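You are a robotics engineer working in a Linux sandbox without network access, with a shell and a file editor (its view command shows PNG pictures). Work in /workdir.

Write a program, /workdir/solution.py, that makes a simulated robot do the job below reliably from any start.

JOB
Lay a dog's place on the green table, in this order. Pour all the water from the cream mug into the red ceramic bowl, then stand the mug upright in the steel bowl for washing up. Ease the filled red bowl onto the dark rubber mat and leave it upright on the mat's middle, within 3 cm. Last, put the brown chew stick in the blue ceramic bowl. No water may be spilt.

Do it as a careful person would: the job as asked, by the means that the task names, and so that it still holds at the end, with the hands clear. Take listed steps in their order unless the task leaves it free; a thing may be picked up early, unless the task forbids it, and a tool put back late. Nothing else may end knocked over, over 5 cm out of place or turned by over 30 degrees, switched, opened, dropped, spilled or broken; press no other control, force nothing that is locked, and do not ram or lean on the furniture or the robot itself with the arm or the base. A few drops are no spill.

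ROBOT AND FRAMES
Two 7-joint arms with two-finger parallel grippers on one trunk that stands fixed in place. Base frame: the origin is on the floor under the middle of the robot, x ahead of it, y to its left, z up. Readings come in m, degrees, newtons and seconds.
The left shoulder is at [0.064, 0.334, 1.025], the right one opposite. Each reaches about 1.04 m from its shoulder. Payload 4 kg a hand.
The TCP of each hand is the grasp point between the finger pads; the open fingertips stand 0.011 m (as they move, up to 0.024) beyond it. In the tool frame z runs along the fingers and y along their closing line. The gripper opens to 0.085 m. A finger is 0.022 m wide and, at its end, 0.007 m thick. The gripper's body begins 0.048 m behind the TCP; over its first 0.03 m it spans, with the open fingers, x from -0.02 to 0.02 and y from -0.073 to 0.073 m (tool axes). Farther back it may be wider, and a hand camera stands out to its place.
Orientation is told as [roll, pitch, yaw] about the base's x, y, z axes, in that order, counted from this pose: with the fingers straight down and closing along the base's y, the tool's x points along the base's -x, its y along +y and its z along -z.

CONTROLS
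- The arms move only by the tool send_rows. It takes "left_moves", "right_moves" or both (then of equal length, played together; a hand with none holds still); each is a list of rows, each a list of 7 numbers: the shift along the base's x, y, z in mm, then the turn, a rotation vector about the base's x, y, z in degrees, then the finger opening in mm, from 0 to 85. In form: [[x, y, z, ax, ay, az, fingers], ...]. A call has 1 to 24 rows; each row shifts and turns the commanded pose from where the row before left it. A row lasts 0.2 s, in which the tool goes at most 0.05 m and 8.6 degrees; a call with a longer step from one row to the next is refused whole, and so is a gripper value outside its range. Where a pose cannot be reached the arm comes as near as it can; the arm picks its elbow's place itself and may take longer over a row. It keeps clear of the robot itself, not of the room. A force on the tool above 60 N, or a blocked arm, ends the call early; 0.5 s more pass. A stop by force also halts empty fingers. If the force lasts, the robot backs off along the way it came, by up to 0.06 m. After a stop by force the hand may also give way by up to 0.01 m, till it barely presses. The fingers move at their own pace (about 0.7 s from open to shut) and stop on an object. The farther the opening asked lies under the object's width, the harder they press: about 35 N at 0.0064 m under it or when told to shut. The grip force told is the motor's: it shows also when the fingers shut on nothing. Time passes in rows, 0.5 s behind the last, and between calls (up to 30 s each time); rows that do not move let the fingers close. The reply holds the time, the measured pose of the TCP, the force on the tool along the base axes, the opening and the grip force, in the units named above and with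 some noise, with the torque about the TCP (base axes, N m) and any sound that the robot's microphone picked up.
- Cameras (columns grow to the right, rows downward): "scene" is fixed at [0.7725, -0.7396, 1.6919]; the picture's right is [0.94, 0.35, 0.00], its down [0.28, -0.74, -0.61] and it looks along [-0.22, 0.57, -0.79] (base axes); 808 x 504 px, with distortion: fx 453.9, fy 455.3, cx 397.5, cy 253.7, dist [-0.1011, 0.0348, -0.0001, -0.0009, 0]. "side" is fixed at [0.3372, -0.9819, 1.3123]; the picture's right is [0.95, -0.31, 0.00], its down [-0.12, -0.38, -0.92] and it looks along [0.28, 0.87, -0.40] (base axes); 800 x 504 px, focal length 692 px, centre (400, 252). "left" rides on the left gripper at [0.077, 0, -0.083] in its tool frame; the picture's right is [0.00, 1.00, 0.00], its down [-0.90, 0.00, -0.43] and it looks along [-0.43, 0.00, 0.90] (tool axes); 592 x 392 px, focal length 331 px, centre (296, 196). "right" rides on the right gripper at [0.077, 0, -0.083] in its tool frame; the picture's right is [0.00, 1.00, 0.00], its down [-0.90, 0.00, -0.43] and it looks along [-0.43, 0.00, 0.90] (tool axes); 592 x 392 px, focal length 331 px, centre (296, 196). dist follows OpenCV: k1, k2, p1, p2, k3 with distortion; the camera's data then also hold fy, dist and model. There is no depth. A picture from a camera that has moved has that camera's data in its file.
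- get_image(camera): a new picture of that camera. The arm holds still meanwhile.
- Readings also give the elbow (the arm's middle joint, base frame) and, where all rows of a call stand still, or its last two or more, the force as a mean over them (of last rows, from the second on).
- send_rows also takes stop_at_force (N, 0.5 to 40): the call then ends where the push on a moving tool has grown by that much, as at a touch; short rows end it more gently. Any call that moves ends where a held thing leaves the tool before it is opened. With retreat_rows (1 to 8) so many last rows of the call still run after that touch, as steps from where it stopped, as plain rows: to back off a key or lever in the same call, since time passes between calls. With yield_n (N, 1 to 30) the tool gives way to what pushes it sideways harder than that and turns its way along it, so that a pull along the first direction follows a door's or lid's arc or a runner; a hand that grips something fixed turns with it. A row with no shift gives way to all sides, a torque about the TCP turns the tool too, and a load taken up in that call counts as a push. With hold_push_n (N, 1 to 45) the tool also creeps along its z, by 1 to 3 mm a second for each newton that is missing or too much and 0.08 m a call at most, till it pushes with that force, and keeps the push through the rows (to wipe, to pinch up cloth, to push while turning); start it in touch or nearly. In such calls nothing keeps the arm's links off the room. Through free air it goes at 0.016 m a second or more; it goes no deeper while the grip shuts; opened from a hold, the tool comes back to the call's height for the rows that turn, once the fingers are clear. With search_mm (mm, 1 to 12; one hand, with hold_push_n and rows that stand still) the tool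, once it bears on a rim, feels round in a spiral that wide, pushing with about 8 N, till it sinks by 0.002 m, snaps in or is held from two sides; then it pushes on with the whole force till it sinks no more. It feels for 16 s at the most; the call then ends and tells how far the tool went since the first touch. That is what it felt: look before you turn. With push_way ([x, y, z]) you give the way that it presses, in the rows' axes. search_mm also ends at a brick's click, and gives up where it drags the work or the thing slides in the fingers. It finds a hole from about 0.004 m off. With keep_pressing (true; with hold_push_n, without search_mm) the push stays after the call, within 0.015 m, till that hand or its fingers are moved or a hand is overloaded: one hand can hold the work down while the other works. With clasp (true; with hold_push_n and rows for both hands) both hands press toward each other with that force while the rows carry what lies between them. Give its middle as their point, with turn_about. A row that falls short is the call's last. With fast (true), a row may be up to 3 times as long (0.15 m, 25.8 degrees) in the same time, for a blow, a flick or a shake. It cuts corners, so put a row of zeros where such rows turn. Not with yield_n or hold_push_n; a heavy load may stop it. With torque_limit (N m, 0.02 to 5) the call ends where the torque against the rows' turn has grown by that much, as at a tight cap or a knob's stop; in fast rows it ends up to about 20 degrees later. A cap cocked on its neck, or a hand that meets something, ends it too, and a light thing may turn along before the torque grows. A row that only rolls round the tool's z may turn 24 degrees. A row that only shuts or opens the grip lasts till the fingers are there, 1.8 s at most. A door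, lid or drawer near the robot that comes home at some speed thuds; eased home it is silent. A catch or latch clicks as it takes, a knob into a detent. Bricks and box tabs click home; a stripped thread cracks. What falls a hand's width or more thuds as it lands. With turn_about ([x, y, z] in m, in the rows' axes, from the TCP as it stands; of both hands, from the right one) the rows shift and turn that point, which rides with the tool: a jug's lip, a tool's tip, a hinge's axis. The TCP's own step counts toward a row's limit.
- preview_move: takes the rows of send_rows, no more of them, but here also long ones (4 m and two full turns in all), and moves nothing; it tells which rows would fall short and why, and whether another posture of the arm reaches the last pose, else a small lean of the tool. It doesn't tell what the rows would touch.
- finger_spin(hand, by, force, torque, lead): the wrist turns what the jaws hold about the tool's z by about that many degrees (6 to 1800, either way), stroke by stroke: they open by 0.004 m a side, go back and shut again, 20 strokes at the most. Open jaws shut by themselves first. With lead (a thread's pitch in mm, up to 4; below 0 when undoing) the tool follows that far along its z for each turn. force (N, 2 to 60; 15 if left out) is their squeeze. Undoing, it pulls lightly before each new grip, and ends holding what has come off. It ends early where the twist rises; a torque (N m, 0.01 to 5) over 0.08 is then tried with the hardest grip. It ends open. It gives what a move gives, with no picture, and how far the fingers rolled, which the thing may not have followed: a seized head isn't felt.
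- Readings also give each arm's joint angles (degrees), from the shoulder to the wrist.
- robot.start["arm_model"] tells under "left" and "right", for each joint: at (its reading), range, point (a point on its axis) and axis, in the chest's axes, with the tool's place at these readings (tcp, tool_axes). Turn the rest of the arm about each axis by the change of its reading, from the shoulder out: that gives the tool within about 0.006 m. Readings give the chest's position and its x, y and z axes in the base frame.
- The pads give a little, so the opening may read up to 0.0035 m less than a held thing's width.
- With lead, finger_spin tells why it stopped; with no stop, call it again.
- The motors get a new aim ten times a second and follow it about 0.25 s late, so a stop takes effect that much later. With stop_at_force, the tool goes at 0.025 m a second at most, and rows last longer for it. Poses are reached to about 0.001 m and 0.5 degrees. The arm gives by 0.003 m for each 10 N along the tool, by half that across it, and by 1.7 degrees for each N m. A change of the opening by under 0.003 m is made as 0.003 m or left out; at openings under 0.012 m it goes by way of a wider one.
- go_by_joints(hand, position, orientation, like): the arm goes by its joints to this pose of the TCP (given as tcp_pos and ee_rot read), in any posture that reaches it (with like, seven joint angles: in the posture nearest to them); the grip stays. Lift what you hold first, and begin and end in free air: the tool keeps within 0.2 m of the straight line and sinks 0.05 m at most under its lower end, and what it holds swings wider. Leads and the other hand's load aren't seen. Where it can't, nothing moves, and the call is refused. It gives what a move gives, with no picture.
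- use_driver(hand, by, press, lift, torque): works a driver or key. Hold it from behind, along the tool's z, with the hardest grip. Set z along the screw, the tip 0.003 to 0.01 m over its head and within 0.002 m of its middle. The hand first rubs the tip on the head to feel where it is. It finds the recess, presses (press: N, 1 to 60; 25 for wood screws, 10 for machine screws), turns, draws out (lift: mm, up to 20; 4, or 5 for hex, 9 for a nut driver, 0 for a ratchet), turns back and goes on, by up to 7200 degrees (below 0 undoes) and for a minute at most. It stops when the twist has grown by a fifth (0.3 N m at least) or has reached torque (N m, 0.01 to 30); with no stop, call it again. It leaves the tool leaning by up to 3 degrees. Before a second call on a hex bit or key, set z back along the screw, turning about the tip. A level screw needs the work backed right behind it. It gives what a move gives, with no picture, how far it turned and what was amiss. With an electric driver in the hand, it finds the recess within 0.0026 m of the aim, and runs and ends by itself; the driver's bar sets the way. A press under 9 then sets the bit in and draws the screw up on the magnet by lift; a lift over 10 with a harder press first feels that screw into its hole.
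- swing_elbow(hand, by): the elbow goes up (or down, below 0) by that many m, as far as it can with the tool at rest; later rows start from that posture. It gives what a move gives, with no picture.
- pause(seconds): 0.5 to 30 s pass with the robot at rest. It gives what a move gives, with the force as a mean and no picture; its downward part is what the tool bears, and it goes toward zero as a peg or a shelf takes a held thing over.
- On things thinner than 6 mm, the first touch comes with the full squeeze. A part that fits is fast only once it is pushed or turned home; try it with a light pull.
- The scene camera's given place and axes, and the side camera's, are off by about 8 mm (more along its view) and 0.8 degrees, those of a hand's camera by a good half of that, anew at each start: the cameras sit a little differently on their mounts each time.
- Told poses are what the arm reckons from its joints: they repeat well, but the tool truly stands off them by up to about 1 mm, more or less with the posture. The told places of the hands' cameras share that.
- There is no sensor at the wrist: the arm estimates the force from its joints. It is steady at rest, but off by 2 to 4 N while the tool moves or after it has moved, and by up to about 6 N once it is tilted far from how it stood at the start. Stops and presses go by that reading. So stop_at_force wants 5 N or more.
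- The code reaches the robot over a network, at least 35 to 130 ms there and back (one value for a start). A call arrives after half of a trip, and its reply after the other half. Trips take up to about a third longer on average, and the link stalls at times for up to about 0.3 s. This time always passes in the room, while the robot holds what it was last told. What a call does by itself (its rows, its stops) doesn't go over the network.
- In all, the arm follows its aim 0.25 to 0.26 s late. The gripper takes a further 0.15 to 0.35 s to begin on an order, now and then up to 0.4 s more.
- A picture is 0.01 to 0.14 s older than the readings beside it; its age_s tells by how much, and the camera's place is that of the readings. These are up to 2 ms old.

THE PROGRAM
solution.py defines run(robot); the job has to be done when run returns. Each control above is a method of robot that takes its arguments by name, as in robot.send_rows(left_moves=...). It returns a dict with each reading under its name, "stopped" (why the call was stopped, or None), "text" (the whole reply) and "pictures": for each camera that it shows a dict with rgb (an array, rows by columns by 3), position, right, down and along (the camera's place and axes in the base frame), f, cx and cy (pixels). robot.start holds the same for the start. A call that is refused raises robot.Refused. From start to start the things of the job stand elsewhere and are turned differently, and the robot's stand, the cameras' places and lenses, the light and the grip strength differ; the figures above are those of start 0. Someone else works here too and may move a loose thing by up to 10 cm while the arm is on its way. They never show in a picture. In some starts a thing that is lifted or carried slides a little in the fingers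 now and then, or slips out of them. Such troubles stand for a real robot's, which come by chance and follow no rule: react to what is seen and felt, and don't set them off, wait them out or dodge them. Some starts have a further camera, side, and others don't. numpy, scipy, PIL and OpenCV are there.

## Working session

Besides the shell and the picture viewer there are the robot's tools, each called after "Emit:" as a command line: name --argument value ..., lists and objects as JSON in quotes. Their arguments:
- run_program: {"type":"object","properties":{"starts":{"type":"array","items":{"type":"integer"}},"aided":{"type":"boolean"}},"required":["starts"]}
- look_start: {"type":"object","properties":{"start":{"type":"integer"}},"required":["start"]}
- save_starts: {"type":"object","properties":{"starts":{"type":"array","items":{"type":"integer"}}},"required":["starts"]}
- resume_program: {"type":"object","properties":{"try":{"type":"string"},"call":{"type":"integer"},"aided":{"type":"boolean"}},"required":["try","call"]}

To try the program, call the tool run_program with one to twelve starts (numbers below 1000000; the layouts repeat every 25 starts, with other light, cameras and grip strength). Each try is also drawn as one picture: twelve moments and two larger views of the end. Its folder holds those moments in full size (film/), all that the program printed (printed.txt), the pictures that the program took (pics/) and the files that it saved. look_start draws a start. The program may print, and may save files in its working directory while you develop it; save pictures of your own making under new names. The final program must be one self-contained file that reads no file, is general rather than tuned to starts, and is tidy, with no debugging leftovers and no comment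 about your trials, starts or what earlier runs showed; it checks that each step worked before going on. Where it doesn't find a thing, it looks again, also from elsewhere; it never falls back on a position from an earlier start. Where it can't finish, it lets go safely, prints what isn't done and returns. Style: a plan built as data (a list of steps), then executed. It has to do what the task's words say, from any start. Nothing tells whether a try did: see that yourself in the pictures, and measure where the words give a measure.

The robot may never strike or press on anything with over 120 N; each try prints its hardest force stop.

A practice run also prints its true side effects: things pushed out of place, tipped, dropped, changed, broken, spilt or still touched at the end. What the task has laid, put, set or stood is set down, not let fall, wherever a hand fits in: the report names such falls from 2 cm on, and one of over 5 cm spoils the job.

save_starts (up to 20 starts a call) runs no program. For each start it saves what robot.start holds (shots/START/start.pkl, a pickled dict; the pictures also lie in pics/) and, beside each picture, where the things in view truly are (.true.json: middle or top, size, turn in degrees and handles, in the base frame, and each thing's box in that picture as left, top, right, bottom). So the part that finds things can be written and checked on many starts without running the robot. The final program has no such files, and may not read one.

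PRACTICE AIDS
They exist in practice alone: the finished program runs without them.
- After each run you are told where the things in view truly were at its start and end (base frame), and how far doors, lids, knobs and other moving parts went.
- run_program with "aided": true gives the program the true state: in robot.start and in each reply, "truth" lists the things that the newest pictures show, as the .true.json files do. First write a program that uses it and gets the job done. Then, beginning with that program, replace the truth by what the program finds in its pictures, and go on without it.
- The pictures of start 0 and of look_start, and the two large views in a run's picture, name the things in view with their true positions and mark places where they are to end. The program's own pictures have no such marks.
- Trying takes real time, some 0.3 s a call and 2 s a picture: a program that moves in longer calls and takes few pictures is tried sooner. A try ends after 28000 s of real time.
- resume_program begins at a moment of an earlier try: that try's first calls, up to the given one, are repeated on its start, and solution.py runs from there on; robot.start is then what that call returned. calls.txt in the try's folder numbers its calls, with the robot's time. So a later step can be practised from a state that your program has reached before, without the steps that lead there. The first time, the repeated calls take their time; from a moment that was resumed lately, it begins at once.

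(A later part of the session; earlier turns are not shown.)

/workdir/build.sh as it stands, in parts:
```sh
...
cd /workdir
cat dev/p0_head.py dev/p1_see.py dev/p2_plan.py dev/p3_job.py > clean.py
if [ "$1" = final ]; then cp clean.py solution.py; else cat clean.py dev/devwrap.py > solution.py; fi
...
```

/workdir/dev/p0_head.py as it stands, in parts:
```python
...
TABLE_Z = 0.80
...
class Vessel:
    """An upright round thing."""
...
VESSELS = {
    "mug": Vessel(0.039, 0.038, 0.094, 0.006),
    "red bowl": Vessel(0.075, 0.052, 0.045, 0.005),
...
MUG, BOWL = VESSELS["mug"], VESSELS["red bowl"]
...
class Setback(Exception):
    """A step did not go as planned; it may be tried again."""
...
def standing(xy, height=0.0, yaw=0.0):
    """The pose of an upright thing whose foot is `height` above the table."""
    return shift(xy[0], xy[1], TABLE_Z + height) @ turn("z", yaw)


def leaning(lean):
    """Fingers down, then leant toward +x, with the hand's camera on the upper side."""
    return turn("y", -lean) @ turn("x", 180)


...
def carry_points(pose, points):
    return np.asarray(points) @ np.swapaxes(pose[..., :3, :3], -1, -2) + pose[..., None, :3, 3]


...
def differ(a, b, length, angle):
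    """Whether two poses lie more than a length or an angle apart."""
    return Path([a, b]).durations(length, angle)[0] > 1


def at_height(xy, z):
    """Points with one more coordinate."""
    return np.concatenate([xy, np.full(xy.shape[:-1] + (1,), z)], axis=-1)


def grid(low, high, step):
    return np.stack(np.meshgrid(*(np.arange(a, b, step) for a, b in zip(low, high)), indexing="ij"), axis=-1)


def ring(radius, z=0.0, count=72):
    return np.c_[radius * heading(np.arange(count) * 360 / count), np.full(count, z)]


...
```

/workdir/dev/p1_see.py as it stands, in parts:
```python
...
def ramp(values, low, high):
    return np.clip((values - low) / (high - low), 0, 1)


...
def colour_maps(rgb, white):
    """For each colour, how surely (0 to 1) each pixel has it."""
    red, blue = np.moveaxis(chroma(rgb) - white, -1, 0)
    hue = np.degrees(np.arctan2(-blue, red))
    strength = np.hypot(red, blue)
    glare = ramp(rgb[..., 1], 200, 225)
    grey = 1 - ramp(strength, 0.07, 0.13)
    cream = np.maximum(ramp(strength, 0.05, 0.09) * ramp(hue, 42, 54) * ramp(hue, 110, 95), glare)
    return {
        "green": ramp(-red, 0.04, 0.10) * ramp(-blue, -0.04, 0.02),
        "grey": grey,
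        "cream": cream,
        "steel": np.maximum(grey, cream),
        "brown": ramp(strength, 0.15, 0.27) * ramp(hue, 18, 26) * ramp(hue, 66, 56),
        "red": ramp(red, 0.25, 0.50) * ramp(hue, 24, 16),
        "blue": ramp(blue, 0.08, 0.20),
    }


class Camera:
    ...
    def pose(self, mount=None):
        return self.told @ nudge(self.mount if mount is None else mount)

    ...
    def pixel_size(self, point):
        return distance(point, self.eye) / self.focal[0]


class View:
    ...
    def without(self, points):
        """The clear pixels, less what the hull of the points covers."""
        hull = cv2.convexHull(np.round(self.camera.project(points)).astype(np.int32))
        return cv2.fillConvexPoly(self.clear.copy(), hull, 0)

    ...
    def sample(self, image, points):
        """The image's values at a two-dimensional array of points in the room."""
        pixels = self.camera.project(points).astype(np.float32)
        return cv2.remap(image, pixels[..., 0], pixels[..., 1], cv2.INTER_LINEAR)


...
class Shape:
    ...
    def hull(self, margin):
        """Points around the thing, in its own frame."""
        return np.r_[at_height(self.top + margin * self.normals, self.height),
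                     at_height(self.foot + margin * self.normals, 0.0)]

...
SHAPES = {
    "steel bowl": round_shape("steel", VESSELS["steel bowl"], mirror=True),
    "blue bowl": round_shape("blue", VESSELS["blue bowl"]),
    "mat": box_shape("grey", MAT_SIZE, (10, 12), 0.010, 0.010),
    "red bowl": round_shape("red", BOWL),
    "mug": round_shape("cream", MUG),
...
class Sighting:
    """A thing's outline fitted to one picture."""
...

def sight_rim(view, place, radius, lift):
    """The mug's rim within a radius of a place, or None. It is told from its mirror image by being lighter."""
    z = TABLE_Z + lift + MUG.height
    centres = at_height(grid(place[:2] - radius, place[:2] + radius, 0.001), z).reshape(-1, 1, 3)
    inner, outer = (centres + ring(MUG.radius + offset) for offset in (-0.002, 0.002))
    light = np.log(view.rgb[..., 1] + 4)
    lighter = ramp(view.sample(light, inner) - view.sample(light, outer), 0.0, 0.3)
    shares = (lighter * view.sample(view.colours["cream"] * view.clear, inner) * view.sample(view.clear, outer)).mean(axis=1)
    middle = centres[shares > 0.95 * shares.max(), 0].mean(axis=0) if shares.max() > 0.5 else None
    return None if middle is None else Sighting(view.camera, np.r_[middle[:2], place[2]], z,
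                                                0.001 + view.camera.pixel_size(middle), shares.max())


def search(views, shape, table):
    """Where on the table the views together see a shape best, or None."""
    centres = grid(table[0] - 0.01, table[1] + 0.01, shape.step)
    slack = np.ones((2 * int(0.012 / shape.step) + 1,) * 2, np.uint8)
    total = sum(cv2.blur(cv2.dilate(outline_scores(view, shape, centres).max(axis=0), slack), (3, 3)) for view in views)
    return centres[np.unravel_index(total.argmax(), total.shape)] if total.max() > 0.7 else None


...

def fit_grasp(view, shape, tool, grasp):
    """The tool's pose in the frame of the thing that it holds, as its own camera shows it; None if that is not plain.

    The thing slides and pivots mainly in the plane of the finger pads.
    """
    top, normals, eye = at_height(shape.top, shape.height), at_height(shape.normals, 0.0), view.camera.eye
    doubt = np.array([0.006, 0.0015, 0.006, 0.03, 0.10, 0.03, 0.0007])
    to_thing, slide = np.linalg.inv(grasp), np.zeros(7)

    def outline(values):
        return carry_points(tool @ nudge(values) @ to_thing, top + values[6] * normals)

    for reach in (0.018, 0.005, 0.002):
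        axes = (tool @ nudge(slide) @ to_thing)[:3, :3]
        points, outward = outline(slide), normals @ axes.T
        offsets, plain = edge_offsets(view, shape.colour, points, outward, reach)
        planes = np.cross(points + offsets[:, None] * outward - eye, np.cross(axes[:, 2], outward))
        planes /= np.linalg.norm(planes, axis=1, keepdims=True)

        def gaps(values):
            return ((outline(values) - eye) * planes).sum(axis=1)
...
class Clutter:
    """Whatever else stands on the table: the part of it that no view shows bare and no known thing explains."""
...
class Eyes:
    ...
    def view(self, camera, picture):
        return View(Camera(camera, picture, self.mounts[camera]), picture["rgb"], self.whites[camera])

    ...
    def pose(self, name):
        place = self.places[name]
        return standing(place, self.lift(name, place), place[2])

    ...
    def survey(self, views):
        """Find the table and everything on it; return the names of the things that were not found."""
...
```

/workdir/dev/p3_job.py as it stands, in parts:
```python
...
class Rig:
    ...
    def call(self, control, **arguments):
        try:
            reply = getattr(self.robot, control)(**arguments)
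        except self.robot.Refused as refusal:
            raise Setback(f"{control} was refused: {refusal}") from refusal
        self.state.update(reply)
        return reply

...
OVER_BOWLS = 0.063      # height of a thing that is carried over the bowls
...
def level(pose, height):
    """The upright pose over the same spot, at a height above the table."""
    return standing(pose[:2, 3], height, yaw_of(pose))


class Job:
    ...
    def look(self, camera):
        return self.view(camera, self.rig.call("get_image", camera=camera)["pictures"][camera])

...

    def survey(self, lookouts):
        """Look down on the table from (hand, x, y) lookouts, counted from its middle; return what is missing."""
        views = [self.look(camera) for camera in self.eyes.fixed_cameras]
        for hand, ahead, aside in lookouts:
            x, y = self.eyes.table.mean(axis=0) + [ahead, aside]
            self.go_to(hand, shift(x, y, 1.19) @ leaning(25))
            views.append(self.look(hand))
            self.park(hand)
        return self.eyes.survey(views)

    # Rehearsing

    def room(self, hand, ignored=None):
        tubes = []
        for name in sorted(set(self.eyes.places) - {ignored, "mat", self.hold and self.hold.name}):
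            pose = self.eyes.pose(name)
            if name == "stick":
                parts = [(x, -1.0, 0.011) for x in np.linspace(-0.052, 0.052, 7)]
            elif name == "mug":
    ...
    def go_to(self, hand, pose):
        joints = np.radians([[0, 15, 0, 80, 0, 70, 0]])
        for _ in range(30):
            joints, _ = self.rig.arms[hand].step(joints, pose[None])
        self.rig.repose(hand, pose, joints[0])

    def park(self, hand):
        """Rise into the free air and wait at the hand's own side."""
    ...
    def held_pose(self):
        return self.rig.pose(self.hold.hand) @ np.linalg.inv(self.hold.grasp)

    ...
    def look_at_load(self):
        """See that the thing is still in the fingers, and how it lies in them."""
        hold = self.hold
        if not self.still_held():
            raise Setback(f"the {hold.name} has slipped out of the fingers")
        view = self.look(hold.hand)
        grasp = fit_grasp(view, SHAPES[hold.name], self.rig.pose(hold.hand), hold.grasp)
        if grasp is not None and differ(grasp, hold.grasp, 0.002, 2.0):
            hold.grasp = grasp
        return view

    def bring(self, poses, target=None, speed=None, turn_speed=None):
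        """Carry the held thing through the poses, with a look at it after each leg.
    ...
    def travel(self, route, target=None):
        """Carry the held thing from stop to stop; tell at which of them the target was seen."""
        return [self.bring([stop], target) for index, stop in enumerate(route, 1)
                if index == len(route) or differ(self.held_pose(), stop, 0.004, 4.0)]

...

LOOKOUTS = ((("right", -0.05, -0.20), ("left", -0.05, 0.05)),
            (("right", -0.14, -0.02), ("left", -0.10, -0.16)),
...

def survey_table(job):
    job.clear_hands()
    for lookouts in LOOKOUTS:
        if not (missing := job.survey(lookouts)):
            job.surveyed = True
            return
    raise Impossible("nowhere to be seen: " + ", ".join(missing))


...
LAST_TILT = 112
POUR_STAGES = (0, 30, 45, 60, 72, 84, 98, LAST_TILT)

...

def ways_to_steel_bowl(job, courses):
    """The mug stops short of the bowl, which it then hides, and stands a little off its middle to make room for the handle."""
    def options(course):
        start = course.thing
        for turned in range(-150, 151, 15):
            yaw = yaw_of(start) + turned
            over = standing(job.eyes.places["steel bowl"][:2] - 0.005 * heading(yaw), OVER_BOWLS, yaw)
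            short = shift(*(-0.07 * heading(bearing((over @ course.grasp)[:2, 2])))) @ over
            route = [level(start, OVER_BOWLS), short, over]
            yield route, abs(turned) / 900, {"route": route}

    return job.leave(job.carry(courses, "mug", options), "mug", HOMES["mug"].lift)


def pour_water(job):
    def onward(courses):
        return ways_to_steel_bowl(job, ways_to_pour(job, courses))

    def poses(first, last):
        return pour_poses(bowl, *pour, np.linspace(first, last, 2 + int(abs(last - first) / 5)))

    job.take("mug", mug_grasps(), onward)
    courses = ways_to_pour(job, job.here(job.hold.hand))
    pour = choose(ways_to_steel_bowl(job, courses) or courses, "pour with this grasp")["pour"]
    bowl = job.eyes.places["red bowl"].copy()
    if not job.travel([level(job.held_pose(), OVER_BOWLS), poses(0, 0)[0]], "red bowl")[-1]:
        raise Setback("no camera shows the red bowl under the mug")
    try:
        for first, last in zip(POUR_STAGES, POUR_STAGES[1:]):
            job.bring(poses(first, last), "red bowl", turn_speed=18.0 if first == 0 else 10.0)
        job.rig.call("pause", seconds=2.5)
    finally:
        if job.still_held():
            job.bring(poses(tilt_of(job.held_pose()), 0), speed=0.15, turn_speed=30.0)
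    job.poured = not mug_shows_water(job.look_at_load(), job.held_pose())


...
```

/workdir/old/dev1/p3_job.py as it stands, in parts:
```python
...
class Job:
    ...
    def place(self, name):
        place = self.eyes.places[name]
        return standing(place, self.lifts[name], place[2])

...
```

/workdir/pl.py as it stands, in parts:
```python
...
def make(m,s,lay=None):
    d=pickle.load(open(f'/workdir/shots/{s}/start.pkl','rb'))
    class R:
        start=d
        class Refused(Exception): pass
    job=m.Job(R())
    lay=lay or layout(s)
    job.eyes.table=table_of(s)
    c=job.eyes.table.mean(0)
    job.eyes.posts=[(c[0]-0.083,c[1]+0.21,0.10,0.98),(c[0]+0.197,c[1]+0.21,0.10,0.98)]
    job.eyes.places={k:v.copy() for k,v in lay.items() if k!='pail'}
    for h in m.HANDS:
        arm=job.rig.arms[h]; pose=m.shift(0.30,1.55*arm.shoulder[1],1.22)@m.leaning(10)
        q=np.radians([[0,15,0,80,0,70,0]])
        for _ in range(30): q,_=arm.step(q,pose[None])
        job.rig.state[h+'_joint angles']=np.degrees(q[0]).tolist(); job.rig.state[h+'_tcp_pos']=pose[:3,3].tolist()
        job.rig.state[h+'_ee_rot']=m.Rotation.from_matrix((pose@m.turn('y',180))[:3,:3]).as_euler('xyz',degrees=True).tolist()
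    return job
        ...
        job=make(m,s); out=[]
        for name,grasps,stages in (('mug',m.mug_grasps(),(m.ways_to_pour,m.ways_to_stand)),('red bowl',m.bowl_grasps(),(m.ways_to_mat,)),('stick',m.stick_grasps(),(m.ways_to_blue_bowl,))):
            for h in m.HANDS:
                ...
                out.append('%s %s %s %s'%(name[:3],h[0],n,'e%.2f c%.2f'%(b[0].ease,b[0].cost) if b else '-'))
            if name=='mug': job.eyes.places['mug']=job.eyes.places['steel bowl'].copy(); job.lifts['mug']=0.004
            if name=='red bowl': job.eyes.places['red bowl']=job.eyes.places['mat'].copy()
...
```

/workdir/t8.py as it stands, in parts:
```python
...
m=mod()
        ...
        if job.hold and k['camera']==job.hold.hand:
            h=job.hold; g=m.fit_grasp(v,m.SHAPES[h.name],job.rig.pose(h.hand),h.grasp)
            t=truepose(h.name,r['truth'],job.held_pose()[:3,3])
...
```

```bash
cd /workdir; cat > ed.py <<'EOF'
def sub(p,a,b,n=1):
    p='/workdir/dev/'+{0:'p0_head.py',1:'p1_see.py',2:'p2_plan.py',3:'p3_job.py'}[p]; s=open(p).read()
    assert s.count(a)>=1,('missing',a)
    assert n!=1 or s.count(a)==1,('ambiguous',a)
    open(p,'w').write(s.replace(a,b))
def between(p,a,b,new):
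    p='/workdir/dev/'+{0:'p0_head.py',1:'p1_see.py',2:'p2_plan.py',3:'p3_job.py'}[p]; s=open(p).read()
    i=s.index(a); j=s.index(b,i); open(p,'w').write(s[:i]+new+s[j:])
EOF
python3 - <<'EOF'
from ed import *
sub(0,'Vessel(0.039, 0.038','Vessel(0.040, 0.038')
sub(1,"glare = ramp(rgb[..., 1], 200, 225)","glare = ramp(rgb[..., 1] / max(np.percentile(rgb[..., 1], 99.97), 190), 0.80, 0.89)")
between(1,'def sight_rim','def search','''def sight_rim(view, place, radius, lift):
    """The mug's rim within a radius of a place, or None. It is told from its mirror image by being lighter."""
    z = TABLE_Z + lift + MUG.height
    centres = at_height(grid(place[:2] - radius, place[:2] + radius, 0.001), z).reshape(-1, 1, 3)
    inner, outer = (centres + ring(MUG.radius + offset) for offset in (-0.0022, 0.0018))
    light = np.log(view.rgb[..., 1] + 4)
    lighter = ramp(view.sample(light, inner) - view.sample(light, outer), 0.0, 0.3)
    creamy = view.sample(view.colours["cream"], inner).mean(axis=1) > 0.5
    shares = (lighter * view.sample(view.clear, outer)).mean(axis=1) * creamy
    if shares.max() < 0.55:
        return None
    middle = centres[shares > 0.95 * shares.max(), 0].mean(axis=0)
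    return Sighting(view.camera, np.r_[middle[:2], place[2]], z, 0.001 + view.camera.pixel_size(middle), shares.max())


''')
sub(1,"def fit_grasp(view, shape, tool, grasp):","def fit_grasp(view, shape, tool, grasp, first_reach):")
sub(1,"for reach in (0.018, 0.005, 0.002):","for reach in np.geomspace(first_reach, 0.002, 3):")
sub(3,'''        grasp = fit_grasp(view, SHAPES[hold.name], self.rig.pose(hold.hand), hold.grasp)
        if grasp is not None and differ(grasp, hold.grasp, 0.002, 2.0):
            hold.grasp = grasp
        return view
''','''        clear = view.clear
        if hold.name == "mug":
            view.clear = view.without(carry_points(self.eyes.pose("steel bowl"), SHAPES["steel bowl"].hull(0.004)))
        fits = (fit_grasp(view, SHAPES[hold.name], self.rig.pose(hold.hand), hold.grasp, reach) for reach in (0.005, 0.018))
        grasp = next((fit for fit in fits if fit is not None), hold.grasp)
        if differ(grasp, hold.grasp, 0.003, 3.0):
            hold.grasp = grasp
        view.clear = clear
        return view
''')
between(3,'    def survey(self, lookouts):','    # Rehearsing','''    def survey(self, lookouts):
        """Look down on the table from each hand's lookouts; return the names of the things that were not found."""
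        views = [self.look(camera) for camera in self.eyes.fixed_cameras]
        for hand, spots in lookouts.items():
            for ahead, aside, yaw in spots:
                self.go_to(hand, standing(self.eyes.table.mean(axis=0) + [ahead, aside], 0.39, yaw) @ leaning(25))
                views.append(self.look(hand))
            self.park(hand)
        return self.eyes.survey(views)

''')
between(3,'LOOKOUTS = ','def survey_table','''# Rounds of lookouts (ahead, aside, yaw), counted from the table's middle. Differing yaws show how a camera is mounted.
LOOKOUTS = ({"right": ((-0.04, -0.22, -25), (-0.04, -0.16, 45)), "left": ((-0.04, 0.05, 25), (-0.04, -0.08, -45))},
            {"right": ((-0.14, -0.02, 0), (0.0, -0.32, 0)), "left": ((-0.12, -0.20, -20), (0.0, 0.0, 0))},
            {"right": ((-0.16, -0.36, -30), (-0.05, 0.0, 60)), "left": ((-0.05, 0.25, 0), (-0.16, 0.10, -60))})


''')
between(3,'    if not job.travel([level(job.held_pose(), OVER_BOWLS), poses(0, 0)[0]]','        job.rig.call("pause"','''    seen = job.travel([level(job.held_pose(), OVER_BOWLS), poses(0, 0)[0]], "red bowl")[-1]
    try:
        if not (job.bring(poses(0, POUR_STAGES[0]), "red bowl", turn_speed=18.0) or seen):
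            raise Setback("no camera shows the red bowl under the mug")
        for first, last in zip(POUR_STAGES, POUR_STAGES[1:]):
            job.bring(poses(first, last), "red bowl", turn_speed=10.0)
''')
sub(3,"POUR_STAGES = (0, 30,","POUR_STAGES = (30,")
s=open('t8.py').read().replace("g=m.fit_grasp(v,m.SHAPES[h.name],job.rig.pose(h.hand),h.grasp)","g=m.fit_grasp(v,m.SHAPES[h.name],job.rig.pose(h.hand),h.grasp,0.005)")
open('t8.py','w').write(s)
s=open('pl.py').read().replace("    job.eyes.posts=[(c[0]-0.083,c[1]+0.21,0.10,0.98),(c[0]+0.197,c[1]+0.21,0.10,0.98)]\n","""    C=m.Clutter(job.eyes.table); G=m.grid(C.corner,job.eyes.table[1]-0.02,C.CELL)
    C.gaps=np.maximum(np.minimum(*[np.linalg.norm(G-(c+o),axis=-1) for o in((-0.083,0.21),(0.197,0.21))])-0.075,0); job.eyes.clutter=C
""").replace("ways_to_stand","ways_to_steel_bowl").replace("; job.lifts['mug']=0.004","")
open('pl.py','w').write(s)
EOF
./build.sh; python3 t8.py 12_4 | cut -c1-110 | awk 'NR<8 || /after/ || /None/'; python3 pl.py 2 5 7
```

```text
12_4
[] steel [-1.0, -3.5] blue  [-1.8, -1.5] mat [-0.6, -3.3, 0] red b [-0.2, -2.0] mug [-0.6, -3.5, 0] stick [-0.
23 mug slide 1.9 mm 0.6 deg err [-1.1 -2.9  1.6] tilt 1 0 water 0.04
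26 mug slide 2.1 mm 0.7 deg err [-1.1 -2.7  2. ] tilt 1 0 water 0.04
28 mug slide 2.0 mm 1.8 deg err [-0.8 -2.4  1.1] tilt 2 0 water 0.04
29 mug slide 1.9 mm 1.6 deg err [-0.7 -2.3  1.1] tilt 2 0 water 0.04
31 mug slide 1.8 mm 0.5 deg err [-0.7 -3.9  0.6] tilt 30 30 water 0.05
46 mug None
47 mug None
49 mug None
61 mug None
64 after mug True [  0.7267   0.1886 -75.0172] [  0.72808244   0.19035259 -75.        ] 0.8256385
91 after red bowl True [ 0.5096  0.1643 -0.0995] [0.51  0.166 0.   ] 0.875
2 mug r [7, 7, 43] e0.47 c0.11 | mug l [15, 23, 60] e0.89 c0.26 | red r [173, 57] e0.78 c0.00 | red l [100, 52] e1.00 c0.00 | sti r [175, 60] e0.45 c0.12 | sti l [21, 0] -
5 mug r [64, 36, 60] e0.62 c0.13 | mug l [57, 39, 55] e0.89 c0.11 | red r [108, 60] e0.75 c0.00 | red l [133, 60] e1.00 c0.00 | sti r [277, 60] e0.75 c0.09 | sti l [235, 60] e0.78 c0.60
7 mug r [0, 0, 0] - | mug l [17, 16, 60] e0.89 c0.11 | red r [165, 60] e1.00 c0.00 | red l [97, 43] e1.00 c0.00 | sti r [495, 27] e0.71 c0.14 | sti l [42, 0] -
```

```bash
cd /workdir && ls && cat build.sh && wc -l dev/*.py && cat dev/p0_head.py
```

```text
__pycache__
build.sh
clean.py
dev
ed.py
ev.py
im.py
lay.py
mem.py
mont.py
old
pics
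pl.py
pm.py
rp.py
runs
shots
solution.py
start0
summ.py
t1.py
t2.py
t3.py
t4.py
t5.py
t6.py
t7.py
t8.py
t9.py
tr.py
v
#!/bin/sh
cd /workdir
cat dev/p0_head.py dev/p1_see.py dev/p2_plan.py dev/p3_job.py > clean.py
if [ "$1" = final ]; then cp clean.py solution.py; else cat clean.py dev/devwrap.py > solution.py; fi
python3 -m py_compile solution.py
   51 dev/base.py
   44 dev/devwrap.py
   21 dev/e1.py
   95 dev/e2.py
   48 dev/e3.py
   55 dev/elib.py
   31 dev/kin.py
  179 dev/p0_head.py
  503 dev/p1_see.py
  202 dev/p2_plan.py
  627 dev/p3_job.py
 1856 total
"""Lay a dog's place: pour the mug into the red bowl, stand the mug in the steel bowl,
ease the red bowl onto the mat and put the chew stick in the blue bowl.

Lengths are in metres and angles in degrees (joint angles in radians). A pose is a 4 x 4 matrix
in the base frame. Every motion is first rehearsed on a model of the arm and of the room.
"""
from collections import Counter
from dataclasses import dataclass, field, replace
from itertools import product
from typing import Callable

import cv2
import numpy as np
from scipy.optimize import least_squares
from scipy.spatial.transform import Rotation

HANDS = ("right", "left")
TABLE_Z = 0.80
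OPEN = 0.085


@dataclass(frozen=True)
class Vessel:
    """An upright round thing."""
    radius: float
    foot_radius: float
    height: float
    floor: float


VESSELS = {
    "mug": Vessel(0.040, 0.038, 0.094, 0.006),
    "red bowl": Vessel(0.075, 0.052, 0.045, 0.005),
    "blue bowl": Vessel(0.075, 0.052, 0.045, 0.005),
    "steel bowl": Vessel(0.080, 0.056, 0.048, 0.002),
}
MUG, BOWL = VESSELS["mug"], VESSELS["red bowl"]
HANDLE_REACH = 0.077
MAT_SIZE = (0.26, 0.19, 0.002)
STICK_SIZE = (0.12, 0.016, 0.016)


@dataclass(frozen=True)
class Home:
    """Where a thing belongs: on what, how near to its middle it rests on it, and how high above the table."""
    support: str
    reach: float
    lift: float


HOMES = {
    "mug": Home("steel bowl", 0.04, 0.004),
    "red bowl": Home("mat", 0.08, MAT_SIZE[2]),
    "stick": Home("blue bowl", 0.05, 0.016),
}


class Setback(Exception):
    """A step did not go as planned; it may be tried again."""


class Moved(Setback):
    """A thing has been moved, so that the motion has to be planned anew."""


class Impossible(Exception):
    """The job cannot be taken any further."""


# ---------------------------------------------------------------- geometry

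def shift(x=0.0, y=0.0, z=0.0):
    pose = np.eye(4)
    pose[:3, 3] = x, y, z
    return pose


def turn(axis, degrees):
    i, j = {"x": (1, 2), "y": (2, 0), "z": (0, 1)}[axis]
    c, s = np.cos(np.radians(degrees)), np.sin(np.radians(degrees))
    pose = np.eye(4)
    pose[i, i], pose[i, j], pose[j, i], pose[j, j] = c, -s, s, c
    return pose


def nudge(values):
    """The pose given by a shift and a rotation vector (radians)."""
    pose = shift(*values[:3])
    pose[:3, :3] = cv2.Rodrigues(np.array(values[3:6]))[0]
    return pose


def standing(xy, height=0.0, yaw=0.0):
    """The pose of an upright thing whose foot is `height` above the table."""
    return shift(xy[0], xy[1], TABLE_Z + height) @ turn("z", yaw)


def leaning(lean):
    """Fingers down, then leant toward +x, with the hand's camera on the upper side."""
    return turn("y", -lean) @ turn("x", 180)


def raised(pose, height):
    return shift(z=height) @ pose


def carry_points(pose, points):
    return np.asarray(points) @ np.swapaxes(pose[..., :3, :3], -1, -2) + pose[..., None, :3, 3]


def wrap(degrees, period=360.0):
    return (degrees + period / 2) % period - period / 2


def heading(degrees):
    return np.stack([np.cos(np.radians(degrees)), np.sin(np.radians(degrees))], axis=-1)


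def bearing(vector):
    return np.degrees(np.arctan2(vector[1], vector[0]))


def yaw_of(pose):
    return bearing(pose[:2, 0])


def tilt_of(pose):
    return np.degrees(np.arccos(np.clip(pose[2, 2], -1, 1)))


def distance(a, b):
    return float(np.linalg.norm(np.asarray(a) - b))


def differ(a, b, length, angle):
    """Whether two poses lie more than a length or an angle apart."""
    return Path([a, b]).durations(length, angle)[0] > 1


def at_height(xy, z):
    """Points with one more coordinate."""
    return np.concatenate([xy, np.full(xy.shape[:-1] + (1,), z)], axis=-1)


def grid(low, high, step):
    return np.stack(np.meshgrid(*(np.arange(a, b, step) for a, b in zip(low, high)), indexing="ij"), axis=-1)


def ring(radius, z=0.0, count=72):
    return np.c_[radius * heading(np.arange(count) * 360 / count), np.full(count, z)]


class Path:
    """Straight moves and shortest turns through a list of poses."""

    def __init__(self, poses):
        self.poses = np.array(poses)
        axes = self.poses[:, :3, :3]
        self.shifts = np.diff(self.poses[:, :3, 3], axis=0)
        self.turns = Rotation.from_matrix(axes[1:] @ axes[:-1].transpose(0, 2, 1)).as_rotvec()

    def durations(self, speed, turn_speed):
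        return np.maximum(np.linalg.norm(self.shifts, axis=1) / speed,
                          np.degrees(np.linalg.norm(self.turns, axis=1)) / turn_speed) + 1e-9

    def at(self, times, durations):
        index = np.interp(times, np.r_[0, np.cumsum(durations)], np.arange(len(self.poses)))
        leg = np.minimum(index.astype(int), len(durations) - 1)
        part = (index - leg)[:, None]
        poses = self.poses[leg]
        poses[:, :3, :3] = Rotation.from_rotvec(self.turns[leg] * part).as_matrix() @ poses[:, :3, :3]
        poses[:, :3, 3] += self.shifts[leg] * part
        return poses

    def steps(self, length=0.035, angle=9.0):
        durations = self.durations(length, angle)
        count = int(np.ceil(durations.sum()))
        return self.at(np.arange(1, count + 1) * durations.sum() / count, durations)
```

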